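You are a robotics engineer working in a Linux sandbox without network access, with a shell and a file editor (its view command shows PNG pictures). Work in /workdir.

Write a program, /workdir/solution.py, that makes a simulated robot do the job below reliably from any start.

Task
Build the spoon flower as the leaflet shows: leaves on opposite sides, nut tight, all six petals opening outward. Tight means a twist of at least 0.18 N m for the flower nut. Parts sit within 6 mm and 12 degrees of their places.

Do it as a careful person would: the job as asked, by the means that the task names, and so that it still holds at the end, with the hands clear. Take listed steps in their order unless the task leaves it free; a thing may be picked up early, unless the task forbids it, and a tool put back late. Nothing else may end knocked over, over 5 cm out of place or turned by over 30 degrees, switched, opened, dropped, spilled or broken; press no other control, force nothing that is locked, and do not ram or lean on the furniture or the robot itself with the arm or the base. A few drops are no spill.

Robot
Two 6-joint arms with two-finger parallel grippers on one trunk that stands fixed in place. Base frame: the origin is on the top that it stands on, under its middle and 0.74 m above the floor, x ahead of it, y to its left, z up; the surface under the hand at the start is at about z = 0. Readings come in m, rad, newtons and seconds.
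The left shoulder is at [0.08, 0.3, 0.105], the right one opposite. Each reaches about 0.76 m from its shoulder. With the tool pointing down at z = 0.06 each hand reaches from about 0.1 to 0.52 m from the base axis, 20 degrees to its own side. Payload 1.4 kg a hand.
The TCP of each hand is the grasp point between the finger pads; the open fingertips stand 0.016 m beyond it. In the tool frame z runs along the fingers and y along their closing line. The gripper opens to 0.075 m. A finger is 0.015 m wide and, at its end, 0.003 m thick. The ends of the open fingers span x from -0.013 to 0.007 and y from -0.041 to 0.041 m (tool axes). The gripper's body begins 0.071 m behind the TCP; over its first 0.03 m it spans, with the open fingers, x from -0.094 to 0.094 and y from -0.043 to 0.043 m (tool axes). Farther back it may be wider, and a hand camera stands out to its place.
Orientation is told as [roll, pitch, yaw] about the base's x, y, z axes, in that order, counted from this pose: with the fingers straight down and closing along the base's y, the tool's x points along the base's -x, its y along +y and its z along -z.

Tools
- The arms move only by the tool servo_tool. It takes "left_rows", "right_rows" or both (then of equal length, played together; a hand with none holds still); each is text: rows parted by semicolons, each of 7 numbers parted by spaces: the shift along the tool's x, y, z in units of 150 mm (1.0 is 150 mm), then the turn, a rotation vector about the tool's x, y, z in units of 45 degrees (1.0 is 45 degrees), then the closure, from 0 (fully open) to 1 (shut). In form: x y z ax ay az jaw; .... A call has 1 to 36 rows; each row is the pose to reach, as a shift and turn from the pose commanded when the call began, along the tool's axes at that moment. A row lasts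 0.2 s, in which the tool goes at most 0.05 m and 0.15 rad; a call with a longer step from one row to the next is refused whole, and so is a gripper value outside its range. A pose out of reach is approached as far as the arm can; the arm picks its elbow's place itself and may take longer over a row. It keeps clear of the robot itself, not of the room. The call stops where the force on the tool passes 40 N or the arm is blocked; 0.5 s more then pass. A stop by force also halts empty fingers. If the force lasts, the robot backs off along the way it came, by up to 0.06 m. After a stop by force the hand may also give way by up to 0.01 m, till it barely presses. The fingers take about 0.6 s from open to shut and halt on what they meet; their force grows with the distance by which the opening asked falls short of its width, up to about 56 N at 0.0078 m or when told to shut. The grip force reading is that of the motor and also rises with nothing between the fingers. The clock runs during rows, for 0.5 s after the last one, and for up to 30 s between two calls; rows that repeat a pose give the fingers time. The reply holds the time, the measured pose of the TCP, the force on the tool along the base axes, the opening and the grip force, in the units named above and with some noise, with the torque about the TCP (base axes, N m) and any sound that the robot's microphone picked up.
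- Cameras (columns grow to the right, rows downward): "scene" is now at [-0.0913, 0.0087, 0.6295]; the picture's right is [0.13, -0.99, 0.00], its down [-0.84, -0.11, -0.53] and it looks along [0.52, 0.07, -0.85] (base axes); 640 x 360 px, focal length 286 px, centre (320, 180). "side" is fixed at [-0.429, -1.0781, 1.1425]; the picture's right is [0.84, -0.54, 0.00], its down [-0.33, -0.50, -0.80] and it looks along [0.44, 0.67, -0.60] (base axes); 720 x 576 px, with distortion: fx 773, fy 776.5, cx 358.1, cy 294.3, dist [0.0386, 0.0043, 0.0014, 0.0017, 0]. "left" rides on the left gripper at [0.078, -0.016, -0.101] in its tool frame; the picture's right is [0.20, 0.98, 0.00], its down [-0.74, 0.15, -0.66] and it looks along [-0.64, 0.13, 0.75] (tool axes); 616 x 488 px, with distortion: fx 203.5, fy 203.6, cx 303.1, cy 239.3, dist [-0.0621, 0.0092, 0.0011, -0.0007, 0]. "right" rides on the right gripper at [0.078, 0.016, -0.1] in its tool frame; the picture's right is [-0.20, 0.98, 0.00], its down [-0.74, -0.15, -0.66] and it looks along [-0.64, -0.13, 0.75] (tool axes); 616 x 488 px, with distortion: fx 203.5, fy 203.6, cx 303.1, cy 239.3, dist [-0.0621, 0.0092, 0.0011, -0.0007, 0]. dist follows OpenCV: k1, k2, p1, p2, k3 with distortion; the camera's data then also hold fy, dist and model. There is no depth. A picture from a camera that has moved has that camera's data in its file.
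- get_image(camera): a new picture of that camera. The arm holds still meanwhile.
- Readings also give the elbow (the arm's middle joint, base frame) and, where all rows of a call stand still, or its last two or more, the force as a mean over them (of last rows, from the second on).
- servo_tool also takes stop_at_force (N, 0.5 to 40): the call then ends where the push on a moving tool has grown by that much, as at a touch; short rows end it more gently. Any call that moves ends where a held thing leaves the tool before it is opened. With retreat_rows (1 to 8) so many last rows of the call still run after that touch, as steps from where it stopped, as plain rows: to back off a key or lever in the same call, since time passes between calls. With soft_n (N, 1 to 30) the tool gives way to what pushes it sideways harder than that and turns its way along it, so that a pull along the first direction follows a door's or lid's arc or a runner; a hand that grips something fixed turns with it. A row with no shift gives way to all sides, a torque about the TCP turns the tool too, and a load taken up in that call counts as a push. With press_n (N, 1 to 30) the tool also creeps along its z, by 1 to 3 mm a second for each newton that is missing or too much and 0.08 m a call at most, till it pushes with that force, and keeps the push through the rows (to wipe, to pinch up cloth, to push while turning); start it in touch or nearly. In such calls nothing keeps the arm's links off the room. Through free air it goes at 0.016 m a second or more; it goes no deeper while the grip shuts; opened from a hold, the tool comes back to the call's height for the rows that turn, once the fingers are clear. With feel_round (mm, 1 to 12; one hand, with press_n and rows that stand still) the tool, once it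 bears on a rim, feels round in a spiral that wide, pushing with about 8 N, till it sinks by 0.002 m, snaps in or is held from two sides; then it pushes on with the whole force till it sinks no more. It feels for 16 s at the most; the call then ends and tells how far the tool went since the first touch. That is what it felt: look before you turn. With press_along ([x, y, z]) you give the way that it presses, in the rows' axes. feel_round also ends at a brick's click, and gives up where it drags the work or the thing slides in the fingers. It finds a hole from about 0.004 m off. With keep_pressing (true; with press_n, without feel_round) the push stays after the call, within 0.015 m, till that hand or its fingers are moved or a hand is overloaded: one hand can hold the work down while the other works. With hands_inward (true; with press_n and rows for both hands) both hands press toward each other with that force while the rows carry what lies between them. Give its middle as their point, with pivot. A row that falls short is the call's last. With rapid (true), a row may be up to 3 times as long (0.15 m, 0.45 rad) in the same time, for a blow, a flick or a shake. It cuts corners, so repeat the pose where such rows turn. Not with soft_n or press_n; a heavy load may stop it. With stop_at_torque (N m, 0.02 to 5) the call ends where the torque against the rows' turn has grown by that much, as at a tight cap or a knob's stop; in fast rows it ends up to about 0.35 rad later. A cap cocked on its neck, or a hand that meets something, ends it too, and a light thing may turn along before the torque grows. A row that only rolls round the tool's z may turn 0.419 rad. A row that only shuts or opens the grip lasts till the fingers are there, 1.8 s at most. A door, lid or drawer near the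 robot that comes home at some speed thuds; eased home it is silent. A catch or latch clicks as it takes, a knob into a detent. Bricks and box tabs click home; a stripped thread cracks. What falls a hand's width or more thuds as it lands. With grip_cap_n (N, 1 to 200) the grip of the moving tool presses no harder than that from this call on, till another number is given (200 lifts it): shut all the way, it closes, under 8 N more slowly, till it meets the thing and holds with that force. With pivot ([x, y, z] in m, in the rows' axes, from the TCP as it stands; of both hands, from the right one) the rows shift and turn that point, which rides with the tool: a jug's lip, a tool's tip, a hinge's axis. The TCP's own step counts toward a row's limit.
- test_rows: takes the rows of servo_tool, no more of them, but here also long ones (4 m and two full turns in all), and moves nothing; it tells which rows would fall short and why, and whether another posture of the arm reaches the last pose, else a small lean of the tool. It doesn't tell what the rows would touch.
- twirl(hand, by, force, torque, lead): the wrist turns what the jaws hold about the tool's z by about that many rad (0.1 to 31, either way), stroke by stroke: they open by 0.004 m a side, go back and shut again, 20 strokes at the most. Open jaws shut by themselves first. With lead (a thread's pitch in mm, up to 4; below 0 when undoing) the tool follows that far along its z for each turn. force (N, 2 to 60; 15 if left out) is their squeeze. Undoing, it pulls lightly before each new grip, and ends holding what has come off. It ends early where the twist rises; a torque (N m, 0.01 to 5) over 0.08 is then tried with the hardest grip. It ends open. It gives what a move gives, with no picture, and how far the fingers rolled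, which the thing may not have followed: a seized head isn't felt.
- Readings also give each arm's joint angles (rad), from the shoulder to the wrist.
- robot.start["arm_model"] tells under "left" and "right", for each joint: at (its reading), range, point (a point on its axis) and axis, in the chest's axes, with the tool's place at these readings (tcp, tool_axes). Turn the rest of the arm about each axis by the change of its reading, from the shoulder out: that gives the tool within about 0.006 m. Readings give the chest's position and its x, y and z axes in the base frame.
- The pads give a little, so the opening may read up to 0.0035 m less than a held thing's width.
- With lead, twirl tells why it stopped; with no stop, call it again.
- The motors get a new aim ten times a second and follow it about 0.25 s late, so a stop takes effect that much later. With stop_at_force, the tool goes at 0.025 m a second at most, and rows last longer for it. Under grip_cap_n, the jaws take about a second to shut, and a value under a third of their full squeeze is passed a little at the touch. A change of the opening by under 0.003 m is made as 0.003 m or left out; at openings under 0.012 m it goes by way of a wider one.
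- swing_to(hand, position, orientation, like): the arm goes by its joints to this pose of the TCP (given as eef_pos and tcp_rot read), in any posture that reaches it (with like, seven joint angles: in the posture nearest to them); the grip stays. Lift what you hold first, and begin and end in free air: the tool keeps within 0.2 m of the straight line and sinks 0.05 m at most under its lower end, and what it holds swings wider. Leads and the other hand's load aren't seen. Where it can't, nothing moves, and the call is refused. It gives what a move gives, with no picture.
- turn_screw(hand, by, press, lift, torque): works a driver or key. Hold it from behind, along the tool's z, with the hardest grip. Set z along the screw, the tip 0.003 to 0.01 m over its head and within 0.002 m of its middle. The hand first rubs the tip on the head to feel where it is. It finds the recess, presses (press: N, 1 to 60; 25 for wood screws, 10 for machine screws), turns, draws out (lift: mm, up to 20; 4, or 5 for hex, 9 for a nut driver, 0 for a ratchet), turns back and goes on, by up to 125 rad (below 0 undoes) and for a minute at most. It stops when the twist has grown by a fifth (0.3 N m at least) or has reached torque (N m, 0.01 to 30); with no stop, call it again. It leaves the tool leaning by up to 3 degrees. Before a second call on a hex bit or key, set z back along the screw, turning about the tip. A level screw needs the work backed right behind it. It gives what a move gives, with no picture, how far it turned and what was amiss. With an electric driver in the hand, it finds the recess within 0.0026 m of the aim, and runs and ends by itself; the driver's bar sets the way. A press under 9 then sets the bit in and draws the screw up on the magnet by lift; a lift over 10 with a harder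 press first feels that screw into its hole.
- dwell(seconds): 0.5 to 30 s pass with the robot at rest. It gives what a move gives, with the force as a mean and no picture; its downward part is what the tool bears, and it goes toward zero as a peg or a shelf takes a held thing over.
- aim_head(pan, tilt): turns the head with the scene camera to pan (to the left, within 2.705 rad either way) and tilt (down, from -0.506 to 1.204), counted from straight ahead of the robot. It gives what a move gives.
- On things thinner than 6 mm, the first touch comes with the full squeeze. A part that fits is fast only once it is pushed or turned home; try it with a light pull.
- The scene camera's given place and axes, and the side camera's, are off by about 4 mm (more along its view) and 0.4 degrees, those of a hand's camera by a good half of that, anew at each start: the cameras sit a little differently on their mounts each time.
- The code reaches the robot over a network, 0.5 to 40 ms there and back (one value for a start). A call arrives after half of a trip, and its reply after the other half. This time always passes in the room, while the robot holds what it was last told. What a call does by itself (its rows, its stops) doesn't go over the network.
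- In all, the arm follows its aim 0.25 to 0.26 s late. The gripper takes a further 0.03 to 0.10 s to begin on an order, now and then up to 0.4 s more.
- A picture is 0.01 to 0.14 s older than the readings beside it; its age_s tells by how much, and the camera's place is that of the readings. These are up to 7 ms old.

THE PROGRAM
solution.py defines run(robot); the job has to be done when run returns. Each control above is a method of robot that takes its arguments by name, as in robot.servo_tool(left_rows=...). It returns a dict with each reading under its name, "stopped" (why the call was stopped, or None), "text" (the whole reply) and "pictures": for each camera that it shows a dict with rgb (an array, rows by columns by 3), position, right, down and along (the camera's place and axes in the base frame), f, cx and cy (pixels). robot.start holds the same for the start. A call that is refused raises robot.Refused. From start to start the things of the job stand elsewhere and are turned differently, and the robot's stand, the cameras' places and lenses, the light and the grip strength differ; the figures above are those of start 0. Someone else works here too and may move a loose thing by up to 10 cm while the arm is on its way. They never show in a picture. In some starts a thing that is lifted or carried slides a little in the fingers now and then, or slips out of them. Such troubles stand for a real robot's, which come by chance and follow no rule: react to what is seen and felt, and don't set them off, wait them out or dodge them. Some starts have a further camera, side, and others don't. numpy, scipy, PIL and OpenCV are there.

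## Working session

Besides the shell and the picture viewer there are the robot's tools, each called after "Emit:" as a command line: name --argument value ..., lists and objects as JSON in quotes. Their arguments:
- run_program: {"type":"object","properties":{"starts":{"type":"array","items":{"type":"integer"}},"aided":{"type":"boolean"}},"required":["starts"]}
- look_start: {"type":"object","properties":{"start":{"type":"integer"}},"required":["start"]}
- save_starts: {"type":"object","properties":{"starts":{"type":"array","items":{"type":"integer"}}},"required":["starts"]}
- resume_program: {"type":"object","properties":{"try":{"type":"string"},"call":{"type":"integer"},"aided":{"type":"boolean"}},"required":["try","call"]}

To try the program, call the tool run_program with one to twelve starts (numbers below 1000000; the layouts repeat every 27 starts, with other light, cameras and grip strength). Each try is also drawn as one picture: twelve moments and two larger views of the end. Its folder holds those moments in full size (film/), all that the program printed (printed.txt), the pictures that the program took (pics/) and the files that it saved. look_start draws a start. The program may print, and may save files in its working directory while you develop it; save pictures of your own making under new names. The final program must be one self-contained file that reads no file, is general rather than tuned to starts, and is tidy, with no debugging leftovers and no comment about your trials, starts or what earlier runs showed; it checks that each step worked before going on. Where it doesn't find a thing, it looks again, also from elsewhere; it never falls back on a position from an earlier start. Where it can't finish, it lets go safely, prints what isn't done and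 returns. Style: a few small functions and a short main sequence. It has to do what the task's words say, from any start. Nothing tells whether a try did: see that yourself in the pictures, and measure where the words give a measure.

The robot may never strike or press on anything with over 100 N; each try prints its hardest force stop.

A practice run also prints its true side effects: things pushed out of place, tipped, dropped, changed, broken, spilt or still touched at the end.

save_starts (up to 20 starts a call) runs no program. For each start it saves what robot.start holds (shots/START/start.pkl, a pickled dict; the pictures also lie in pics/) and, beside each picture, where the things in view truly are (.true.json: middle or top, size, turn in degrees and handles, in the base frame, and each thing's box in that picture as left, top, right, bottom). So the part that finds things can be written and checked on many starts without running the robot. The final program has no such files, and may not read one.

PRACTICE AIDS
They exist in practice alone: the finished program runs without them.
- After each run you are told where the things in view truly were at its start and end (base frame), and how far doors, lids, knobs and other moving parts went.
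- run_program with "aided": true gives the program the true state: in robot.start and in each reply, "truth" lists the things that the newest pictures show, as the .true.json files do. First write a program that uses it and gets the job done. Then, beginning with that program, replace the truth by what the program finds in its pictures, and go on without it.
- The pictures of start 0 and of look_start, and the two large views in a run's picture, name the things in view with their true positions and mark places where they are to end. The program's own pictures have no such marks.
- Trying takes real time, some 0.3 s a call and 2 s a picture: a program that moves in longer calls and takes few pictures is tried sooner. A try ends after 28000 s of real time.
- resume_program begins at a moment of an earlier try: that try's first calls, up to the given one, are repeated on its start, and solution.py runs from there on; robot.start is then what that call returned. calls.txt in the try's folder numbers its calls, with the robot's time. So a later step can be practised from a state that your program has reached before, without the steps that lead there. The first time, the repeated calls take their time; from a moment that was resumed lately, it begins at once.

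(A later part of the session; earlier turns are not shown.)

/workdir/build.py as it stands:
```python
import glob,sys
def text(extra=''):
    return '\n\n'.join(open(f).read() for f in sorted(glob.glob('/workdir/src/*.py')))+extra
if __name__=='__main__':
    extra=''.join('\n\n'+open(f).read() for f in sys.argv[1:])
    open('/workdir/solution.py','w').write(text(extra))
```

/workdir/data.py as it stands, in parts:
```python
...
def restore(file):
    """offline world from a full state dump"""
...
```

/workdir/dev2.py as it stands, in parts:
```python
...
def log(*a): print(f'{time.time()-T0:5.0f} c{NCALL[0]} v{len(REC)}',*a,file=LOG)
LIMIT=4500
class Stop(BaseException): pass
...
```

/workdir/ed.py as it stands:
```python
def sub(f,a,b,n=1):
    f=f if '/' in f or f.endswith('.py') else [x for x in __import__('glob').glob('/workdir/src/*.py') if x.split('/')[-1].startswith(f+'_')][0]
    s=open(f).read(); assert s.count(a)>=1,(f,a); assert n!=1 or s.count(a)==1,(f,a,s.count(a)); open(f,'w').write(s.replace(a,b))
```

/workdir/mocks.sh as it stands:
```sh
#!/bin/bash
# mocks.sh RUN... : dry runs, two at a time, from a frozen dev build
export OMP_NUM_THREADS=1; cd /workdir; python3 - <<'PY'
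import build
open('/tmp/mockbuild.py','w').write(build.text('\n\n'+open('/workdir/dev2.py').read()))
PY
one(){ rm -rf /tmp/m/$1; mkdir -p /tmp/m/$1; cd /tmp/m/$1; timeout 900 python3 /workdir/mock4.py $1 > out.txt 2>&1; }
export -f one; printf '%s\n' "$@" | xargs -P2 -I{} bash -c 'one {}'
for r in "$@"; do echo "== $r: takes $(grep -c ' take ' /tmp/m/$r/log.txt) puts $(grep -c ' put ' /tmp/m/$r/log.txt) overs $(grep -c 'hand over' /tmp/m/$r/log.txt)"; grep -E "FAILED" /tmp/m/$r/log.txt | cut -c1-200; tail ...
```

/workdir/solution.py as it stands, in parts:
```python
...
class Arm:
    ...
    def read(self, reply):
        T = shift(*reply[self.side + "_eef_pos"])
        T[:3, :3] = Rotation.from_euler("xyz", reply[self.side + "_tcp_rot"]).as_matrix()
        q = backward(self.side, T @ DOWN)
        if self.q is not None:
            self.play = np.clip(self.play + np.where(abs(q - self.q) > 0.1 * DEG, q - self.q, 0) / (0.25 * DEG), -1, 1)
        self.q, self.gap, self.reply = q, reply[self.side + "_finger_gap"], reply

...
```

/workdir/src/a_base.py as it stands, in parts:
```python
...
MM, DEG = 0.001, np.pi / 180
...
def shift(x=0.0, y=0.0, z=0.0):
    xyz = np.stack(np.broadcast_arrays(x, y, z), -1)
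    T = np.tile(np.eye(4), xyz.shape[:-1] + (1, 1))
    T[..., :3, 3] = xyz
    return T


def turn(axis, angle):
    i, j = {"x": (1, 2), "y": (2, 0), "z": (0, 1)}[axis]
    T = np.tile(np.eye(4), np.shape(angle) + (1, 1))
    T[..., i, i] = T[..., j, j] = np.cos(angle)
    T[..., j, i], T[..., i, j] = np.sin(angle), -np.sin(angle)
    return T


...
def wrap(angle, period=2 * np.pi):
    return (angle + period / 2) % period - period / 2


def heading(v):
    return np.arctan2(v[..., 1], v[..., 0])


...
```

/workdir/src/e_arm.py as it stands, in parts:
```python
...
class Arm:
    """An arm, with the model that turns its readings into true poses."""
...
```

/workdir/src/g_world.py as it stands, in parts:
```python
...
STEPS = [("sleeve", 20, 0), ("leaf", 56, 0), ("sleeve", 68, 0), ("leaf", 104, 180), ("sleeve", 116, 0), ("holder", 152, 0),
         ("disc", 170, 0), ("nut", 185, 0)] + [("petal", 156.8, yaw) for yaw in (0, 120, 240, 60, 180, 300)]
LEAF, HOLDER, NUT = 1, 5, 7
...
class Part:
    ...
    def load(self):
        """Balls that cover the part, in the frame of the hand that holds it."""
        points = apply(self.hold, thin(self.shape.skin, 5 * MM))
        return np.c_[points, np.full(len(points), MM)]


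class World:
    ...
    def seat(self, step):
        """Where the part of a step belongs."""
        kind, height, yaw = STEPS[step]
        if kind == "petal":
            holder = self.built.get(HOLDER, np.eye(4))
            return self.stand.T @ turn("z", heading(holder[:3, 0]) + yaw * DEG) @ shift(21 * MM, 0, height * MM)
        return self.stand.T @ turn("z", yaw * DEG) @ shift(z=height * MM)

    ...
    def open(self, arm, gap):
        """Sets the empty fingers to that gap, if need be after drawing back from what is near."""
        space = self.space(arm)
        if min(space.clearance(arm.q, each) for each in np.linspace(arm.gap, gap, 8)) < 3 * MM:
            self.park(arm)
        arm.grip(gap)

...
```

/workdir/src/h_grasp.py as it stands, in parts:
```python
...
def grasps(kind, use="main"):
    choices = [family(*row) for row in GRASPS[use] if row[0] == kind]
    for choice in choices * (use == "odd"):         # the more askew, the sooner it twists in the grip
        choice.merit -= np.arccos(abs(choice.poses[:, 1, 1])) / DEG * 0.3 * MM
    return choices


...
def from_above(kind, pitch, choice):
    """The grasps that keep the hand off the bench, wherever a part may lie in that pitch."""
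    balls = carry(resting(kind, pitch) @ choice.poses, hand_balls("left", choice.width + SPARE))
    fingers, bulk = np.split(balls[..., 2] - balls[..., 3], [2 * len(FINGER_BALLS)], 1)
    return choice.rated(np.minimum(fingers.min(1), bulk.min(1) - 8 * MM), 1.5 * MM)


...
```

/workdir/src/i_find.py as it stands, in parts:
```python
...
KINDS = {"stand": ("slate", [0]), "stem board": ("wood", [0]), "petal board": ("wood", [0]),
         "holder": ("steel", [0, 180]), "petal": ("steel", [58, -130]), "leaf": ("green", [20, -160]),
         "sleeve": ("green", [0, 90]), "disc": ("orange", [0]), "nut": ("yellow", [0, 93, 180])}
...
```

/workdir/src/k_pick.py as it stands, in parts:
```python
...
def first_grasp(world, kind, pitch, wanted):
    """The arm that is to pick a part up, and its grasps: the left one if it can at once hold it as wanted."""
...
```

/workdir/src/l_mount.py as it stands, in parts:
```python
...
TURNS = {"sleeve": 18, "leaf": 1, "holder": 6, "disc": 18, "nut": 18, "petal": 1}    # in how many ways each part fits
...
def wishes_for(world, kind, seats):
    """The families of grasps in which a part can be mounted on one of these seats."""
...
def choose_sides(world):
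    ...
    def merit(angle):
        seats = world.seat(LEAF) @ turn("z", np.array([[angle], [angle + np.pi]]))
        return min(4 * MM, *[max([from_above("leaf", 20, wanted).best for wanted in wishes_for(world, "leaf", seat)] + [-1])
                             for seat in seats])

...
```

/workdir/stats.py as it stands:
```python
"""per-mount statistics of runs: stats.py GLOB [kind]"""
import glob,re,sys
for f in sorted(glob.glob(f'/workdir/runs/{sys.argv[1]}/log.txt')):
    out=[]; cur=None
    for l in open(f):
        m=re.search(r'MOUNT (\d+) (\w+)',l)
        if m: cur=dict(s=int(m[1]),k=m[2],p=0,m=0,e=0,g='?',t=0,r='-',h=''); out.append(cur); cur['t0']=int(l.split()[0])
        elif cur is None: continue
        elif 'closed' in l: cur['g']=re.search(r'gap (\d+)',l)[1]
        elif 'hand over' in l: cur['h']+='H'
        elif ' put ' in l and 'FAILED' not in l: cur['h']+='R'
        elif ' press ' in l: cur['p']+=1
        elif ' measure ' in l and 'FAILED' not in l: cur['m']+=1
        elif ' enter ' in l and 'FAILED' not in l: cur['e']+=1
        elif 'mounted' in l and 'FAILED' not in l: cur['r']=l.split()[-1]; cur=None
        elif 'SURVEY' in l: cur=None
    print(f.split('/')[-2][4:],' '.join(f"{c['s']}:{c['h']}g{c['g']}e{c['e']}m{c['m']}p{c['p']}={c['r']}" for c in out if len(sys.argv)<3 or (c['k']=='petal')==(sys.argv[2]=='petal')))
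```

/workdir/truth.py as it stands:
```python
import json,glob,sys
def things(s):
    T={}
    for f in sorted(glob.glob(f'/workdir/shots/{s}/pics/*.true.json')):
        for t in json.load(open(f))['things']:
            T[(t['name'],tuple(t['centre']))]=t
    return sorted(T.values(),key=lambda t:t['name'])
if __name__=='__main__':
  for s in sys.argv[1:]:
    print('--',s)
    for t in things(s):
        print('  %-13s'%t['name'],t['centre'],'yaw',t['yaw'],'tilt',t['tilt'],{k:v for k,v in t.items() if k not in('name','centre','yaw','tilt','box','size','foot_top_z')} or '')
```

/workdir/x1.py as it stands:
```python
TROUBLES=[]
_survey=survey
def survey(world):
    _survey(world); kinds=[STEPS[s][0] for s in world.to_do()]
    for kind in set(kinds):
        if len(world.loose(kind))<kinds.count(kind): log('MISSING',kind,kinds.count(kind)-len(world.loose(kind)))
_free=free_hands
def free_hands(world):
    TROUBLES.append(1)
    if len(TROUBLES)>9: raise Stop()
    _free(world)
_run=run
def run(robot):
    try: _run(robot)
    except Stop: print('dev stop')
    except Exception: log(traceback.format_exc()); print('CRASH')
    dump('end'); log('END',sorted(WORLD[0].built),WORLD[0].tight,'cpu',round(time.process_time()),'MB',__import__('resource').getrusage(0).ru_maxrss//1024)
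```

```bash
cd /workdir && python3 stats.py '058*' other | tail -75 | cut -c1-130
```

```text
start111 0:g15e1m5p5=125 1:Rg17e1m7p21=219 2:g15e1m3p8=116 3:Rg17e1m3p2=129 4:Rg15e1m3p5=124 5:g48e1m4p1=98 6:Rg28e1m7p2=148 7:g24
start112 0:g15e1m3p2=104 1:Rg17e1m3p2=110 2:g15e1m3p3=105 3:g?e0m0p0=- 3:Rg17e1m4p5=144 4:g15e1m3p1=80 5:g48e1m4p2=79 6:g30e1m3p1=
start118 0:g16e1m3p10=124 1:g17e1m4p12=144 2:g15e1m3p5=96 3:Rg17e1m3p2=111 4:g15e1m3p2=87 5:g?e0m0p0=- 5:Rg48e1m3p1=107 6:g30e1m3p
start120 0:g15e1m4p6=122 1:Rg17e1m4p7=154 2:g15e1m5p13=145 3:Rg17e1m3p1=111 4:g15e1m5p5=117 5:g47e1m4p2=113 6:g30e1m3p1=84 7:g24e1
start123 0:g15e1m3p4=104 1:g17e1m4p26=211 2:g16e1m3p5=92 3:Rg17e1m6p1=138 4:g15e1m7p6=130 5:g?e0m0p0=- 5:Rg48e1m3p1=109 6:g30e1m3p
start124 0:g15e1m3p24=189 1:g17e1m3p1=90 2:g15e1m3p18=169 3:g17e1m3p2=86 4:g15e1m3p3=93 5:g47e1m3p1=78 6:g?e0m0p0=- 6:g30e1m5p1=80
start126 0:g15e1m4p1=107 1:g17e1m5p2=102 2:g15e1m3p3=93 3:g17e1m5p2=105 4:g15e1m3p1=75 5:g47e1m3p2=77 6:g30e1m3p2=67 7:g?e0m0p0=- 
start131 0:g15e1m3p10=140 1:Rg17e1m6p1=145 2:g15e1m3p9=112 3:Rg17e0m0p0=- 3:g17e1m6p1=139 4:g16e1m3p2=101 5:Rg?e0m0p0=- 5:Rg?e0m0p
start134 0:g15e1m3p1=90 1:g17e1m8p9=157 2:g15e1m3p1=78 3:g17e1m3p1=81 4:g15e1m3p2=81 5:g47e1m4p1=84 6:g28e1m4p2=67 7:g24e1m4p2=83
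```

```bash
cd /workdir && for x in "058_start123 1" "058_start111 1" "058_start124 0"; do set -- $x; awk -v s="MOUNT $2 " '$0~s{f=1} f{print} f&&/mounted/{exit}' runs/$1/log.txt | grep -E "measure|lowered|press" | sed -E 's/ +/ /g; s/^ ?[0-9]+ c[0-9]+ v[0-9]+ //; s/press 2 /p/; s/\[([0-9]+ )+[0-9]+\] off//' | cut -c1-260 | awk '/^p\[/{printf "%s ",$0;next}{print}'; echo; done
```

```text
measure  [-2.17 -0.57 9.5 -2.93 5.04 0.06] hold [ 0.2 1.2 -1.4 0. 5.6 -0. ] true-seen [ 0.3 -0.72 0.45] yaw -88.0/-88 tilt 4/5.8
measure  [ 2.17 0.65 5.38 0.83 -0.98 -0.02] hold [-2. -0.5 0.7 -0. -1. 0. ] true-seen [ 0.49 1.35 -1.6 ] yaw -88.0/-88 tilt 1/1.3
measure  [ 0.02 -0.55 3.93 -0.15 -0.03 -0.06] hold [ 0. -0.2 -0.2 -0. -0. 0. ] true-seen [ 0.37 0.61 -1.52] yaw -88.0/-88 tilt 0/0.2
press 1.5 [ 0.3 0.2 -1. ]
measure  [-0.26 -0.17 -2.7 -0.29 0.21 -0.04] hold [ 0.3 -0.3 0. -0. -0. 0. ] true-seen [-0.06 0.42 -0.72] yaw -88.0/-88 tilt 0/0.4
p[ 0.4 -0.2 0.7] p[-0.2 -0.4 0.7] p[0.1 1.1 1. ] p[-0.7 0.4 -0.2] p[-0.8 1. -0.4] p[-0.8 0.6 0.7] p[-0.6 0.6 0.8] p[-0.6 0.5 0.3] p[-0.6 0.5 0.7] p[-0.7 0.4 0.5] p[-0.6 0.6 0.8] p[-0.6 0.5 0.6] p[-0.3 0.4 0.7] p[-0.7 0.7 0.6] p[-0.8 0.4 0.6] p[-0.6 0.7 0.7] p[-0.5 0.8 0.7] p[-0.7 0.4 0.8] p[-0.4 -0.3 0.9] p[ 0.8 -0.5 0.7] p[ 0.6 -0.8 0.9] p[ 1.5 -0.6 0.9] p[1.3 0.6 0.7] p[-0.5 2. -0.1] p[-0.4 2. -0. ] lowered [-0.37 0.58 48.5 -0.04 0.33 2.11] [ 0.5 -0.2 1. 1.9 5. 6.2 -2.7 6.7 0.5 4.3 4.5 4.7 4.2 4.2 4.5 3.6 4.4 4.6 4.3 4.6 5.1 5.1 4.9 4. 5.9 -2.4 6.7 1.1 5.5 5.7 0. 6.8 1.6 7.1 -0.5 1.6 3. 2.9 2.5

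measure  [-0.97 -1.42 9.06 -0.25 0.27 0. ] hold [-0.4 -1.1 -0.9 0. 0. 0. ] true-seen [ 0.43 -0.31 -0.44] yaw -92.0/-92 tilt 0/0.4
measure  [-0.94 0.74 2.88 0.06 0.01 0.03] hold [ 0.7 1. -0.1 0. 0. 0. ] true-seen [ 0.39 -0.33 -0.44] yaw -92.0/-92 tilt 0/0.1
measure  [ 0.67 -0.33 3.89 -0. 0.1 0.03] hold [-0.2 -0.9 0.6 0. 0. 0. ] true-seen [ 0.48 0.29 -0.39] yaw -92.0/-92 tilt 0/0.1
press 1.5 [-0.3 0. 0.6]
measure  [-0.41 -0.33 -0.51 -0.2 0.1 0.08] hold [-0.2 0.2 -0.5 0. 0. 0. ] true-seen [ 0.32 0.21 -0.98] yaw -92.0/-92 tilt 0/0.2
measure  [ 0.17 -0.35 1.19 -0.25 0.22 0.13] hold [ 2.2 -0.1 1.7 0. 0.4 0. ] true-seen [1.31 0.85 1.4 ] yaw -91.0/-92 tilt 0/0.3
press 1.5 [-0.7 0.9 -2.4]
measure  [-0.52 -1.14 -0.98 -0.5 0.24 0.19] hold [-2.6 -0.4 -1.5 0. -0.2 0. ] true-seen [ 0.94 0.14 -1.42] yaw -92.0/-92 tilt 0/0.6
press 1.5 [-1. 0.2 -1.8]
measure  [-0.49 -1.11 -5.5 -0.5 0.28 -0.05] hold [ 0.2 0.2 -0.1 -0. 0. 0. ] true-seen [ 1.07 0.18 -0.88] yaw -92.0/-92 tilt 0/0.6
p[-1.1 -0.4 -1.2] p[-0.7 -0.2 -1.1] p[-1. -0.8 -0.8] p[-0.6 0.1 0.5] p[-0.7 -0.2 0.2] p[-1.5 -1.1 -0.9] p[-1. -0.2 -0. ] p[-0.5 0.1 0.1] p[-0.6 0.3 -0.5] p[-0.4 -0.1 -1.1] p[-0.5 -0. -0.1] p[-0.4 0. 0.7] p[-0.6 -0.1 -1. ] p[-0.5 -0.1 -0.3] p[-0.5 -0.1 -1.6] p[-0.7 -0.4 0.2] p[-0.4 -0.1 -0.4] p[-0.2 0.2 0.7] lowered [-0.26 -0.2 15.2 0.12 0.13 0.03] [1. 1.6 1.6 2.5 1.9 2.1 2.8 3.7 2.5 4.2 3.6 3.7 4.2 4.1 4.2 5.6 4. 3.4 5.4 4.7 4.6 5.5 5. 5.2 5.4 4.7 4.9 5.4 3.9 3.1]

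measure  [-0.41 -0.3 10.78 0.33 0.07 0.03] hold [-1.8 -0.6 -1.1 0. -0. -0. ] true-seen [-0.06 0.56 -2.28] yaw -78.0/50 tilt 0/0.3
measure  [-0.19 0.07 3.19 -0.06 0.02 -0.1 ] hold [ 0.5 0.1 0.3 0. -0. -0. ] true-seen [ 0.18 0.09 -1.69] yaw -78.0/50 tilt 0/0.1
press 1.5 [-1.3 0.2 -1.7]
measure  [-0.32 1.33 -3.47 0.39 0.07 -0.08] hold [ 0.1 0.4 0.2 0. 0. -0. ] true-seen [ 0.12 0.46 -1.03] yaw -78.0/50 tilt 0/0.4
p[-0.7 0.3 -0. ] p[-0.7 0.3 -0.5] p[-0.8 0.4 -0.5] p[-0.7 0.2 0.1] p[-0.7 0.4 -0.1] p[-0.8 0. 0.2] p[-0.7 0.5 0.1] p[-0.7 0.4 0.2] p[-1.1 -0.2 0.2] p[-0.7 0.1 -0.2] p[-0.6 0.4 0.4] p[-1.1 0.1 0. ] p[-1.3 -0.5 -0.4] p[-0.2 -0.7 0.5] p[-0. -0.7 0.8] p[ 0.1 -0.3 0.7] p[-0.2 0.4 0.4] p[0.1 0.6 0.5] p[-0.4 0.3 0.2] p[-1.5 0.7 -0.8] p[-1.6 0.6 -0.8] p[-1.7 0.6 -0.6] p[-1.6 0.5 0. ] lowered [-1.29 0.54 55.91 -0.02 0.03 11.94] [ 2.2 1.5 2.1 0.7 2. 2. 2.1 2.6 2.3 2.9 2.1 1.7 2.8 4.9 4.4 5.5 5.4 5.3 5.2 5.9 5.6 5.8 6.5 5.5 6.7 1.6 7.4 -2.1 3.4 3.8 4.5 6.2 3.8 7.6 -2.9 3.7 3.6 4. 4.1
```

```bash
cd /workdir && cat > t66.py <<'EOF'
from t40 import *
seen={}
for f in sorted(glob.glob('runs/05[2678]_*/survey0.pkl')):
    S=pickle.load(open(f,'rb')); T=S['parts'][0][1]; key=tuple((T[:2,3]/0.025).round())
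    if seen.setdefault(key,[]).append(f) or len(seen[key])>2: continue
    w=restore(S); w.built={}; w.stand.T=shift(*T[:3,3])@turn('z',wrap(heading(T[:3,0])+np.pi/2,np.pi/3)-np.pi/2); out=[]
    for angle in 0,60*DEG,-60*DEG:
        seats = w.seat(LEAF) @ turn("z", np.array([[angle], [angle + np.pi]]))
        out.append([round(max([from_above("leaf", 20, x).best for x in wishes_for(w, "leaf", seat)] + [-1])/MM,1) for seat in seats])
    print(f.split('/')[1],int(f.split('/')[1].split('start')[1])%27,(T[:2,3]/MM).round(),np.array(out).tolist(),flush=True)
from truth import things
import collections
print(collections.Counter(tuple([t for t in things(s) if t['name']=='flower stand'][0]['centre'][:2]) for s in range(27)))
EOF
OMP_NUM_THREADS=1 timeout 400 python3 t66.py
```

```text
052_start28 1 [357. 295.] [[5.5, 4.3], [6.5, 5.2], [5.0, 6.5]]
052_start29 2 [358. 294.] [[5.4, 4.2], [6.5, 5.2], [5.0, 6.5]]
052_start32 5 [309.  46.] [[6.1, 5.2], [6.5, 5.2], [3.3, 6.5]]
052_start33 6 [309.  45.] [[6.0, 5.2], [6.5, 5.0], [-1000.0, 6.5]]
052_start34 7 [358. 497.] [[5.0, 6.5], [6.5, 5.2], [5.2, 6.5]]
052_start35 8 [358. 194.] [[6.5, 3.8], [6.5, 5.2], [5.0, 6.5]]
052_start38 11 [359. 395.] [[-1000.0, 6.5], [6.5, 5.2], [5.0, 6.5]]
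052_start48 21 [357. 394.] [[3.1, 6.5], [6.5, 5.2], [5.1, 6.5]]
052_start49 22 [359. 495.] [[2.8, 6.5], [6.5, 5.2], [5.2, 6.5]]
056_start54 0 [358.  95.] [[6.5, 5.2], [6.5, 5.2], [3.3, 6.5]]
056_start57 3 [359.  95.] [[6.5, 5.2], [6.5, 5.2], [3.8, 6.5]]
056_start62 8 [358. 194.] [[6.5, 4.3], [6.5, 5.2], [4.8, 6.5]]
056_start71 17 [358.  45.] [[6.5, 5.2], [6.5, 4.9], [-1000.0, 6.5]]
056_start73 19 [357.  44.] [[6.5, 5.2], [6.5, 3.1], [-1000.0, 6.5]]
058_start120 12 [308.  95.] [[6.5, 5.2], [6.5, 5.0], [2.6, 6.5]]Traceback (most recent call last):
  File "/workdir/t66.py", line 13, in <module>
    print(collections.Counter(tuple([t for t in things(s) if t['name']=='flower stand'][0]['centre'][:2]) for s in range(27)))
          ~~~~~~~~~~~~~~~~~~~^^^^^^^^^^^^^^^^^^^^^^^^^^^^^^^^^^^^^^^^^^^^^^^^^^^^^^^^^^^^^^^^^^^^^^^^^^^^^^^^^^^^^^^^^^^^^^^^
    self.update(iterable, **kwds)
    ~~~~~~~~~~~^^^^^^^^^^^^^^^^^^
    _count_elements(self, iterable)
    ~~~~~~~~~~~~~~~^^^^^^^^^^^^^^^^
  File "/workdir/t66.py", line 13, in <genexpr>
    print(collections.Counter(tuple([t for t in things(s) if t['name']=='flower stand'][0]['centre'][:2]) for s in range(27)))
                                    ~~~~~~~~~~~~~~~~~~~~~~~~~~~~~~~~~~~~~~~~~~~~~~~~~~~^^^
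IndexError: list index out of range
```

```bash
cd /workdir && cat > e6.py <<'EOF'
from ed import *
sub('l','return min(4 * MM, *[max(','return min(2 * MM, *[max(')
EOF
python3 e6.py
cat > t67.py <<'EOF'
from t40 import *
for step in (1,3,7):
    w=restore(f'runs/058_start118/mount{step}.pkl')
    kind=STEPS[step][0]; seats = w.seat(step) @ turn("z", np.arange(TURNS[kind]) * 2 * np.pi / TURNS[kind]); W=wishes_for(w,kind,seats); W2=[from_above(kind, KINDS[kind][1][0], choice) for choice in grasps(kind)]
    for pitch in KINDS[kind][1]:
        print(step,kind,pitch,[(first_grasp(w,kind,pitch,x)[0].side,len(first_grasp(w,kind,pitch,x)[1].poses)) for x in W+W2])
EOF
OMP_NUM_THREADS=1 timeout 300 python3 t67.py; ./mocks.sh 058_start111 058_start112 058_start120 057_start92; grep -h -A1 "take left petal" /tmp/m/058_start1{11,12,20}/log.txt | grep closed | awk '{print $8}' | sort | uniq -c
```

```text
1 leaf 20 [('left', 8), ('left', 46)]
1 leaf -160 [('right', 3), ('right', 3)]
3 leaf 20 [('left', 2), ('left', 46)]
3 leaf -160 [('right', 0), ('right', 3)]
7 nut 0 [('left', 138), ('left', 450)]
7 nut 93 [('left', 3), ('right', 0)]
7 nut 180 [('right', 90), ('right', 90)]
== 058_start111: takes 22 puts 8 overs 3
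mock: beyond limits right [ 63.9  -20.94  48.54  83.02  61.86  21.18] ['park', 'fold', 'follow', 'travel', '_shook', 'send', 'g', 'servo']
The flower is built.
calls 911 sim 2561.400000000007 real 138.22537064552307
MB 221
== 058_start112: takes 5 puts 2 overs 0
   27 c202 v32 FAILED in fetch there is no leaf that can be taken ['fetch'] [] []
Trouble: there is no leaf that can be taken.
second survey
calls 174 sim 469.6999999999999 real 27.956825733184814
MB 212
== 058_start120: takes 21 puts 7 overs 4
mock: beyond limits right [124.43 -40.11  92.12  81.39  28.78   6.67] ['h', 'inspect', 'follow', 'travel', '_shook', 'send', 'g', 'servo']
The flower is built.
calls 923 sim 2588.6000000000054 real 137.43209671974182
MB 219
== 057_start92: takes 21 puts 7 overs 4
mock: beyond limits right [ 25.04 -41.52  90.36  68.02 -60.23  -3.92] ['h', 'inspect', 'follow', 'travel', '_shook', 'send', 'g', 'servo']
The flower is built.
calls 884 sim 2520.100000000008 real 132.20838689804077
MB 220
     15 moved
```

```bash
cd /workdir && cp -r src old/src_v13 && sed -i 's/^LIMIT=4500/LIMIT=5200/' dev2.py && python3 build.py dev2.py x1.py && python3 -c "import ast;ast.parse(open('solution.py').read())"; df -h /workdir | tail -1
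```

```text
/dev/vda        252G   15G   67G  18% /
```

Emit:
run_program --starts '[135,136,137,140,141,142,146,154,157]' --aided true

```text
start 135: the program ran to its end; ended at 6907 s after 2524 calls; force stops 0; side effects: none; picture: runs/060_start135/film.png
truly, at the start (base frame, m): stem sleeve middle [0.497, -0.215, 0.018], turned -169.0 degrees; stem sleeve middle [0.552, -0.175, 0.018], turned -29.0 degrees; stem sleeve middle [0.102, -0.057, 0.018], turned 176.0 degrees; spoon leaf middle [0.283, -0.175, 0.02], turned 62.0 degrees; spoon leaf middle [0.145, 0.128, 0.012], turned 118.0 degrees; petal holder middle [0.159, 0.003, 0.009], turned 32.0 degrees; centre disc middle [0.242, 0.113, 0.004], turned 105.0 degrees; spoon petal middle [0.285, 0.16, 0.007], turned -47.0 degrees; spoon petal middle [0.583, 0.395, 0.003], turned 104.0 degrees; spoon petal middle [0.459, 0.385, 0.003], turned -178.0 degrees; spoon petal middle [0.406, 0.206, 0.011], turned 72.0 degrees; spoon petal middle [0.152, 0.245, 0.003], turned -154.0 degrees; spoon petal middle [0.309, 0.367, 0.003], turned 9.0 degrees; flower nut middle [0.484, 0.087, 0.013], turned 99.0 degrees; spool nut middle [0.38, -0.4, 0.098], turned -90.0 degrees; petal board middle [0.379, 0.256, 0.012], turned -83.0 degrees
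truly, at the end (base frame, m): stem sleeve middle [0.36, 0.096, 0.086], turned -44.0 degrees; stem sleeve middle [0.36, 0.095, 0.134], turned -15.0 degrees; stem sleeve middle [0.36, 0.095, 0.038], turned -82.0 degrees; spoon leaf middle [0.364, 0.133, 0.127], turned 84.0 degrees; spoon leaf middle [0.358, 0.056, 0.079], turned -93.0 degrees; petal holder middle [0.36, 0.095, 0.161], turned 81.0 degrees; centre disc middle [0.36, 0.095, 0.174], turned 24.0 degrees; spoon petal middle [0.401, 0.111, 0.193], turned 21.0 degrees; spoon petal middle [0.367, 0.138, 0.193], turned 81.0 degrees; spoon petal middle [0.319, 0.08, 0.193], turned -159.0 degrees; spoon petal middle [0.394, 0.068, 0.193], turned -39.0 degrees; spoon petal middle [0.354, 0.052, 0.193], turned -99.0 degrees; spoon petal middle [0.326, 0.122, 0.193], turned 141.0 degrees; flower nut middle [0.36, 0.095, 0.191], turned 104.0 degrees; spool nut middle [0.38, -0.4, 0.098], turned -90.0 degrees; roller guard middle [0.368, -0.53, 0.106], turned -90.0 degrees
Trouble: the left arm stopped in row 6 (left hand): the held thing left the tool; the commanded pose is now the measured one.
Trouble: the right arm stopped in row 11 (right hand): the held thing left the tool; the commanded pose is now the measured one.
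Trouble: the left arm stopped in row 9 (left hand): the held thing left the tool; the commanded pose is now the measured one.
Trouble: the petal cannot be mounted as the hand holds it.
Trouble: the petal is not in the left hand as it should be.
The flower is built.

start 136: the program ran to its end; ended at 6823 s after 2423 calls; force stops 0; side effects: sf petal5 on the floor; picture: runs/060_start136/film.png
truly, at the start (base frame, m): stem sleeve middle [0.334, 0.009, 0.018], turned -8.0 degrees; stem sleeve middle [0.257, 0.33, 0.018], turned -46.0 degrees; stem sleeve middle [0.244, 0.379, 0.018], turned 150.0 degrees; spoon leaf middle [0.294, 0.113, 0.026], turned -179.0 degrees; spoon leaf middle [0.184, 0.204, 0.012], turned 96.0 degrees; petal holder middle [0.482, 0.002, 0.009], turned 86.0 degrees; centre disc middle [0.13, 0.052, 0.004], turned 177.0 degrees; spoon petal middle [0.401, 0.487, 0.013], turned 44.0 degrees; spoon petal middle [0.493, 0.481, 0.011], turned 122.0 degrees; spoon petal middle [0.174, 0.569, 0.003], turned 161.0 degrees; spoon petal middle [0.409, 0.567, 0.011], turned -66.0 degrees; spoon petal middle [0.482, 0.332, 0.003], turned 60.0 degrees; spoon petal middle [0.468, 0.604, 0.0], turned -64.0 degrees; flower nut middle [0.18, 0.379, 0.013], turned 11.0 degrees; roller guard middle [0.368, -0.33, 0.106], turned -90.0 degrees; shaft nut middle [0.368, -0.33, 0.082], turned -90.0 degrees
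truly, at the end (base frame, m): stem sleeve middle [0.36, 0.295, 0.134], turned -3.0 degrees; stem sleeve middle [0.36, 0.296, 0.038], turned 3.0 degrees; stem sleeve middle [0.36, 0.295, 0.086], turned 63.0 degrees; spoon leaf middle [0.357, 0.257, 0.079], turned -95.0 degrees; spoon leaf middle [0.36, 0.334, 0.127], turned 89.0 degrees; petal holder middle [0.36, 0.295, 0.161], turned 148.0 degrees; centre disc middle [0.36, 0.294, 0.174], turned -39.0 degrees; spoon petal middle [0.397, 0.272, 0.193], turned -32.0 degrees; spoon petal middle [0.358, 0.251, 0.193], turned -92.0 degrees; spoon petal middle [0.362, 0.339, 0.193], turned 88.0 degrees; spoon petal middle [0.399, 0.315, 0.193], turned 28.0 degrees; spoon petal middle [0.321, 0.275, 0.193], turned -152.0 degrees; spoon petal middle [0.604, 0.412, -0.737], turned 126.0 degrees; flower nut middle [0.36, 0.295, 0.191], turned 26.0 degrees; flower leaflet middle [0.671, 0.381, 0.133], turned -94.0 degrees; guard nut middle [0.368, -0.378, 0.108], turned -90.0 degrees
Trouble: the left arm stopped in row 6 (left hand): the held thing left the tool; the commanded pose is now the measured one.
Trouble: the left arm stopped in row 1 (left hand): the held thing left the tool; the commanded pose is now the measured one.
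Trouble: the petal is not in the left hand as it should be.
Trouble: the petal is not in the left hand as it should be.
Trouble: there is no petal that can be taken.
dev stop

start 137: the program ran to its end; ended at 5956 s after 2187 calls; force stops 0; side effects: none; picture: runs/060_start137/film.png
truly, at the start (base frame, m): stem sleeve middle [0.263, 0.263, 0.018], turned -123.0 degrees; stem sleeve middle [0.5, 0.005, 0.008], turned 63.0 degrees; stem sleeve middle [0.209, 0.01, 0.018], turned -18.0 degrees; spoon leaf middle [0.416, 0.004, 0.014], turned -65.0 degrees; spoon leaf middle [0.374, 0.14, 0.028], turned 46.0 degrees; petal holder middle [0.585, -0.001, 0.009], turned -58.0 degrees; centre disc middle [0.459, 0.269, 0.004], turned -127.0 degrees; spoon petal middle [0.204, 0.441, 0.003], turned -2.0 degrees; spoon petal middle [0.182, 0.355, 0.003], turned 180.0 degrees; spoon petal middle [0.496, 0.365, 0.008], turned -34.0 degrees; spoon petal middle [0.107, 0.435, 0.003], turned -131.0 degrees; spoon petal middle [0.346, 0.38, 0.018], turned -73.0 degrees; spoon petal middle [0.176, 0.149, 0.003], turned -144.0 degrees; flower nut middle [0.047, 0.114, 0.013], turned -120.0 degrees; roller guard middle [0.368, -0.33, 0.106], turned -90.0 degrees; shaft nut middle [0.368, -0.33, 0.082], turned -90.0 degrees
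truly, at the end (base frame, m): stem sleeve middle [0.359, 0.295, 0.038], turned -158.0 degrees; stem sleeve middle [0.36, 0.295, 0.134], turned -17.0 degrees; stem sleeve middle [0.36, 0.295, 0.086], turned 71.0 degrees; spoon leaf middle [0.36, 0.257, 0.079], turned -90.0 degrees; spoon leaf middle [0.362, 0.334, 0.127], turned 88.0 degrees; petal holder middle [0.36, 0.295, 0.161], turned -35.0 degrees; centre disc middle [0.36, 0.295, 0.174], turned -24.0 degrees; spoon petal middle [0.363, 0.339, 0.193], turned 85.0 degrees; spoon petal middle [0.32, 0.277, 0.193], turned -155.0 degrees; spoon petal middle [0.324, 0.32, 0.193], turned 145.0 degrees; spoon petal middle [0.4, 0.312, 0.193], turned 25.0 degrees; spoon petal middle [0.356, 0.251, 0.193], turned -95.0 degrees; spoon petal middle [0.395, 0.268, 0.193], turned -35.0 degrees; flower nut middle [0.36, 0.295, 0.191], turned -3.0 degrees; guard nut middle [0.368, -0.378, 0.108], turned -90.0 degrees; roller guard middle [0.368, -0.33, 0.106], turned -90.0 degrees
Trouble: the left arm does not reach that far.
Trouble: the left arm stopped in row 6 (left hand): the held thing left the tool; the commanded pose is now the measured one.
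Trouble: the petal is not in the left hand as it should be.
The flower is built.

start 140: the program ran to its end; ended at 4759 s after 1770 calls; force stops 0; side effects: none; picture: runs/060_start140/film.png
truly, at the start (base frame, m): stem sleeve middle [0.391, 0.005, 0.018], turned 129.0 degrees; stem sleeve middle [0.465, -0.168, 0.028], turned -35.0 degrees; stem sleeve middle [0.45, -0.246, 0.018], turned -89.0 degrees; spoon leaf middle [0.032, -0.143, 0.012], turned -78.0 degrees; spoon leaf middle [0.224, -0.27, 0.012], turned -177.0 degrees; petal holder middle [0.132, 0.017, 0.009], turned 83.0 degrees; centre disc middle [0.175, -0.134, 0.01], turned -61.0 degrees; spoon petal middle [0.365, 0.153, 0.011], turned 43.0 degrees; spoon petal middle [0.28, 0.209, 0.013], turned 133.0 degrees; spoon petal middle [0.103, 0.108, 0.003], turned 72.0 degrees; spoon petal middle [0.441, 0.085, 0.003], turned 89.0 degrees; spoon petal middle [0.26, 0.276, 0.013], turned -137.0 degrees; spoon petal middle [0.045, 0.196, 0.049], turned -175.0 degrees; flower nut middle [0.454, 0.031, 0.013], turned 98.0 degrees; petal board middle [0.335, 0.232, 0.012], turned -91.0 degrees; spool nut middle [0.33, -0.45, 0.098], turned -90.0 degrees
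truly, at the end (base frame, m): stem sleeve middle [0.31, 0.046, 0.086], turned 153.0 degrees; stem sleeve middle [0.31, 0.046, 0.038], turned -54.0 degrees; stem sleeve middle [0.31, 0.046, 0.134], turned -96.0 degrees; spoon leaf middle [0.314, 0.084, 0.127], turned 84.0 degrees; spoon leaf middle [0.308, 0.007, 0.079], turned -93.0 degrees; petal holder middle [0.31, 0.045, 0.161], turned 142.0 degrees; centre disc middle [0.31, 0.045, 0.174], turned 62.0 degrees; spoon petal middle [0.269, 0.029, 0.193], turned -158.0 degrees; spoon petal middle [0.276, 0.073, 0.193], turned 142.0 degrees; spoon petal middle [0.344, 0.018, 0.193], turned -38.0 degrees; spoon petal middle [0.316, 0.088, 0.193], turned 82.0 degrees; spoon petal middle [0.303, 0.002, 0.193], turned -98.0 degrees; spoon petal middle [0.35, 0.062, 0.193], turned 21.0 degrees; flower nut middle [0.31, 0.045, 0.191], turned 79.0 degrees; spool nut middle [0.33, -0.45, 0.098], turned -90.0 degrees; wire spool middle [0.33, -0.45, 0.068], turned -90.0 degrees
Trouble: the petal is not in the right hand as it should be.
The flower is built.

start 141: the program ran to its end; ended at 5138 s after 1932 calls; force stops 0; side effects: none; picture: runs/060_start141/film.png
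truly, at the start (base frame, m): stem sleeve middle [0.191, -0.108, 0.028], turned 131.0 degrees; stem sleeve middle [0.143, -0.146, 0.018], turned 49.0 degrees; stem sleeve middle [0.402, -0.123, 0.028], turned 101.0 degrees; spoon leaf middle [0.418, -0.274, 0.012], turned 119.0 degrees; spoon leaf middle [0.295, -0.18, 0.022], turned -57.0 degrees; petal holder middle [0.104, 0.07, 0.009], turned -160.0 degrees; centre disc middle [0.251, -0.054, 0.014], turned -151.0 degrees; spoon petal middle [0.371, 0.162, 0.013], turned -105.0 degrees; spoon petal middle [0.32, 0.333, 0.003], turned 174.0 degrees; spoon petal middle [0.196, 0.162, 0.011], turned 155.0 degrees; spoon petal middle [0.073, 0.149, 0.003], turned -39.0 degrees; spoon petal middle [0.305, 0.119, 0.008], turned -9.0 degrees; spoon petal middle [0.19, 0.019, 0.003], turned -166.0 degrees; flower nut middle [0.118, -0.094, 0.013], turned 51.0 degrees; petal board middle [0.325, 0.213, 0.012], turned -84.0 degrees; spool nut middle [0.33, -0.45, 0.098], turned -90.0 degrees
truly, at the end (base frame, m): stem sleeve middle [0.31, 0.046, 0.086], turned 132.0 degrees; stem sleeve middle [0.31, 0.045, 0.134], turned 108.0 degrees; stem sleeve middle [0.311, 0.045, 0.038], turned 62.0 degrees; spoon leaf middle [0.313, 0.083, 0.127], turned 85.0 degrees; spoon leaf middle [0.308, 0.007, 0.079], turned -92.0 degrees; petal holder middle [0.31, 0.045, 0.161], turned 144.0 degrees; centre disc middle [0.31, 0.045, 0.174], turned -129.0 degrees; spoon petal middle [0.315, 0.088, 0.193], turned 84.0 degrees; spoon petal middle [0.27, 0.027, 0.193], turned -156.0 degrees; spoon petal middle [0.345, 0.019, 0.193], turned -36.0 degrees; spoon petal middle [0.305, 0.001, 0.193], turned -96.0 degrees; spoon petal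 middle [0.35, 0.062, 0.193], turned 24.0 degrees; spoon petal middle [0.275, 0.071, 0.193], turned 144.0 degrees; flower nut middle [0.31, 0.045, 0.191], turned 105.0 degrees; spool nut middle [0.33, -0.45, 0.098], turned -90.0 degrees; wire spool middle [0.33, -0.45, 0.068], turned -90.0 degrees
Trouble: the nut is not in the left hand as it should be.
The flower is built.

start 142: the program ran to its end; ended at 4531 s after 1588 calls; force stops 0; side effects: none; picture: runs/060_start142/film.png
truly, at the start (base frame, m): stem sleeve middle [0.378, 0.211, 0.008], turned 179.0 degrees; stem sleeve middle [0.495, 0.447, 0.018], turned -164.0 degrees; stem sleeve middle [0.548, 0.184, 0.018], turned 163.0 degrees; spoon leaf middle [0.297, 0.256, 0.026], turned 178.0 degrees; spoon leaf middle [0.165, 0.253, 0.012], turned 97.0 degrees; petal holder middle [0.208, 0.138, 0.009], turned -39.0 degrees; centre disc middle [0.221, 0.373, 0.009], turned 60.0 degrees; spoon petal middle [0.257, 0.589, 0.007], turned -90.0 degrees; spoon petal middle [0.152, 0.703, 0.003], turned 157.0 degrees; spoon petal middle [0.206, 0.464, 0.003], turned 23.0 degrees; spoon petal middle [0.412, 0.646, 0.013], turned -94.0 degrees; spoon petal middle [0.464, 0.491, 0.003], turned -171.0 degrees; spoon petal middle [0.144, 0.56, 0.003], turned 58.0 degrees; flower nut middle [0.159, 0.771, 0.013], turned -138.0 degrees; stem parts board middle [0.375, 0.315, 0.011], turned -90.0 degrees; guard nut middle [0.368, -0.178, 0.108], turned -90.0 degrees
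truly, at the end (base frame, m): stem sleeve middle [0.36, 0.495, 0.086], turned -115.0 degrees; stem sleeve middle [0.36, 0.495, 0.038], turned 174.0 degrees; stem sleeve middle [0.525, 0.208, 0.008], turned -138.0 degrees; spoon leaf middle [0.36, 0.456, 0.079], turned -90.0 degrees; spoon leaf middle [0.36, 0.534, 0.126], turned 90.0 degrees; petal holder middle [0.258, 0.126, 0.009], turned -34.0 degrees; centre disc middle [0.221, 0.373, 0.009], turned 60.0 degrees; spoon petal middle [0.257, 0.589, 0.007], turned -90.0 degrees; spoon petal middle [0.152, 0.703, 0.003], turned 157.0 degrees; spoon petal middle [0.206, 0.464, 0.003], turned 23.0 degrees; spoon petal middle [0.412, 0.646, 0.013], turned -94.0 degrees; spoon petal middle [0.487, 0.138, 0.008], turned -170.0 degrees; spoon petal middle [0.144, 0.56, 0.003], turned 58.0 degrees; flower nut middle [0.159, 0.771, 0.013], turned -138.0 degrees; flower stand middle [0.36, 0.495, 0.095], turned -90.0 degrees; stem parts board middle [0.375, 0.315, 0.011], turned -90.0 degrees
Trouble: the left arm stopped in row 6 (left hand): the held thing left the tool; the commanded pose is now the measured one.
Trouble: the left arm stopped in row 11 (left hand): the held thing left the tool; the commanded pose is now the measured one.
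Trouble: the left arm stopped in row 6 (left hand): the held thing left the tool; the commanded pose is now the measured one.
Trouble: the right arm stopped in row 8 (right hand): the held thing left the tool; the commanded pose is now the measured one.
Trouble: no way to move a sleeve.
Trouble: no way to move a sleeve.
Trouble: no way to move a sleeve.
Trouble: no way to move a sleeve.
Trouble: no way to move a sleeve.
dev stop

start 146: the program ran to its end; ended at 6980 s after 2553 calls; force stops 0; side effects: none; picture: runs/060_start146/film.png
truly, at the start (base frame, m): stem sleeve middle [0.228, 0.373, 0.018], turned 68.0 degrees; stem sleeve middle [0.42, 0.196, 0.028], turned 146.0 degrees; stem sleeve middle [0.191, 0.32, 0.018], turned -87.0 degrees; spoon leaf middle [0.184, 0.078, 0.012], turned -23.0 degrees; spoon leaf middle [0.144, 0.386, 0.012], turned -140.0 degrees; petal holder middle [0.376, 0.059, 0.009], turned 80.0 degrees; centre disc middle [0.272, 0.454, 0.004], turned 75.0 degrees; spoon petal middle [0.274, 0.671, 0.003], turned 170.0 degrees; spoon petal middle [0.606, 0.649, 0.003], turned -70.0 degrees; spoon petal middle [0.078, 0.584, 0.003], turned -164.0 degrees; spoon petal middle [0.358, 0.525, 0.015], turned -44.0 degrees; spoon petal middle [0.484, 0.371, 0.003], turned 1.0 degrees; spoon petal middle [0.454, 0.572, 0.013], turned -44.0 degrees; flower nut middle [0.125, 0.508, 0.013], turned 95.0 degrees; guard nut middle [0.368, -0.278, 0.108], turned -90.0 degrees; roller guard middle [0.368, -0.23, 0.106], turned -90.0 degrees
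truly, at the end (base frame, m): stem sleeve middle [0.36, 0.394, 0.038], turned 19.0 degrees; stem sleeve middle [0.359, 0.395, 0.086], turned 176.0 degrees; stem sleeve middle [0.361, 0.395, 0.134], turned -159.0 degrees; spoon leaf middle [0.36, 0.356, 0.079], turned -90.0 degrees; spoon leaf middle [0.361, 0.434, 0.127], turned 89.0 degrees; petal holder middle [0.36, 0.395, 0.161], turned -155.0 degrees; centre disc middle [0.36, 0.395, 0.174], turned 19.0 degrees; spoon petal middle [0.396, 0.37, 0.193], turned -35.0 degrees; spoon petal middle [0.365, 0.44, 0.17], turned 65.0 degrees; spoon petal middle [0.355, 0.351, 0.193], turned -95.0 degrees; spoon petal middle [0.4, 0.413, 0.193], turned 25.0 degrees; spoon petal middle [0.325, 0.421, 0.193], turned 145.0 degrees; spoon petal middle [0.32, 0.377, 0.193], turned -155.0 degrees; flower nut middle [0.36, 0.395, 0.191], turned -62.0 degrees; petal board middle [0.37, 0.58, 0.012], turned -90.0 degrees; flower stand middle [0.36, 0.395, 0.095], turned -90.0 degrees
Trouble: the petal is not in the right hand as it should be.
Trouble: the petal is not in its place.
Trouble: there is no petal that can be taken.
dev stop

start 154: the program ran to its end; ended at 4766 s after 1778 calls; force stops 0; side effects: none; picture: runs/060_start154/film.png
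truly, at the start (base frame, m): stem sleeve middle [0.441, 0.103, 0.018], turned -150.0 degrees; stem sleeve middle [0.405, -0.189, 0.028], turned -145.0 degrees; stem sleeve middle [0.331, 0.126, 0.018], turned -102.0 degrees; spoon leaf middle [0.184, -0.235, 0.012], turned 33.0 degrees; spoon leaf middle [0.139, -0.131, 0.012], turned -105.0 degrees; petal holder middle [0.637, -0.197, 0.009], turned -161.0 degrees; centre disc middle [0.419, -0.307, 0.004], turned 58.0 degrees; spoon petal middle [0.246, 0.072, 0.003], turned 177.0 degrees; spoon petal middle [0.329, 0.191, 0.013], turned -116.0 degrees; spoon petal middle [0.253, 0.003, 0.003], turned -145.0 degrees; spoon petal middle [0.462, 0.033, 0.003], turned -2.0 degrees; spoon petal middle [0.335, 0.334, 0.003], turned -22.0 degrees; spoon petal middle [0.446, 0.201, 0.015], turned 179.0 degrees; flower nut middle [0.103, 0.172, 0.013], turned 32.0 degrees; petal board middle [0.37, 0.23, 0.012], turned -90.0 degrees; spool nut middle [0.38, -0.45, 0.098], turned -90.0 degrees
truly, at the end (base frame, m): stem sleeve middle [0.359, 0.045, 0.038], turned -127.0 degrees; stem sleeve middle [0.359, 0.045, 0.134], turned -159.0 degrees; stem sleeve middle [0.36, 0.045, 0.086], turned -62.0 degrees; spoon leaf middle [0.363, 0.083, 0.127], turned 85.0 degrees; spoon leaf middle [0.358, 0.007, 0.079], turned -93.0 degrees; petal holder middle [0.36, 0.045, 0.161], turned -37.0 degrees; centre disc middle [0.36, 0.045, 0.174], turned 131.0 degrees; spoon petal middle [0.395, 0.018, 0.193], turned -37.0 degrees; spoon petal middle [0.365, 0.089, 0.193], turned 83.0 degrees; spoon petal middle [0.4, 0.062, 0.193], turned 23.0 degrees; spoon petal middle [0.32, 0.028, 0.193], turned -157.0 degrees; spoon petal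 middle [0.355, 0.002, 0.193], turned -97.0 degrees; spoon petal middle [0.325, 0.072, 0.193], turned 143.0 degrees; flower nut middle [0.36, 0.045, 0.191], turned 153.0 degrees; spool nut middle [0.38, -0.45, 0.098], turned -90.0 degrees; wire spool middle [0.38, -0.45, 0.068], turned -90.0 degrees
The flower is built.

start 157: the program ran to its end; ended at 6819 s after 2512 calls; force stops 0; side effects: none; picture: runs/060_start157/film.png
truly, at the start (base frame, m): stem sleeve middle [0.345, 0.156, 0.018], turned 109.0 degrees; stem sleeve middle [0.234, 0.535, 0.018], turned -53.0 degrees; stem sleeve middle [0.282, 0.481, 0.018], turned -92.0 degrees; spoon leaf middle [0.501, 0.358, 0.022], turned 73.0 degrees; spoon leaf middle [0.324, 0.343, 0.03], turned 70.0 degrees; petal holder middle [0.173, 0.209, 0.009], turned -91.0 degrees; centre disc middle [0.147, 0.471, 0.004], turned -79.0 degrees; spoon petal middle [0.387, 0.663, 0.018], turned -170.0 degrees; spoon petal middle [0.176, 0.55, 0.003], turned 45.0 degrees; spoon petal middle [0.224, 0.669, 0.007], turned 176.0 degrees; spoon petal middle [0.468, 0.531, 0.003], turned 88.0 degrees; spoon petal middle [0.088, 0.666, 0.003], turned -69.0 degrees; spoon petal middle [0.304, 0.649, 0.013], turned 153.0 degrees; flower nut middle [0.134, 0.384, 0.013], turned -155.0 degrees; guard nut middle [0.368, -0.178, 0.108], turned -90.0 degrees; scrap tray middle [0.44, -0.31, 0.015], turned -90.0 degrees
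truly, at the end (base frame, m): stem sleeve middle [0.36, 0.495, 0.086], turned 114.0 degrees; stem sleeve middle [0.359, 0.494, 0.038], turned -2.0 degrees; stem sleeve middle [0.36, 0.495, 0.134], turned 53.0 degrees; spoon leaf middle [0.36, 0.456, 0.079], turned -90.0 degrees; spoon leaf middle [0.36, 0.534, 0.127], turned 89.0 degrees; petal holder middle [0.36, 0.494, 0.161], turned 88.0 degrees; centre disc middle [0.36, 0.494, 0.174], turned 161.0 degrees; spoon petal middle [0.323, 0.518, 0.193], turned 148.0 degrees; spoon petal middle [0.399, 0.515, 0.193], turned 28.0 degrees; spoon petal middle [0.356, 0.451, 0.193], turned -92.0 degrees; spoon petal middle [0.081, -0.182, 0.008], turned 21.0 degrees; spoon petal middle [0.321, 0.474, 0.193], turned -152.0 degrees; spoon petal middle [0.285, 0.09, 0.003], turned 70.0 degrees; flower nut middle [0.36, 0.495, 0.191], turned -49.0 degrees; spool nut middle [0.38, 0.0, 0.098], turned -90.0 degrees; wire spool middle [0.38, 0.0, 0.068], turned -90.0 degrees
Trouble: the left arm stopped in row 9 (left hand): the held thing left the tool; the commanded pose is now the measured one.
Trouble: no way to move a sleeve.
Trouble: the left arm stopped in row 11 (left hand): the held thing left the tool; the commanded pose is now the measured one.
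Trouble: the left arm stopped in row 6 (left hand): the held thing left the tool; the commanded pose is now the measured one.
Trouble: the petal cannot be mounted as the hand holds it.
dev stop
```

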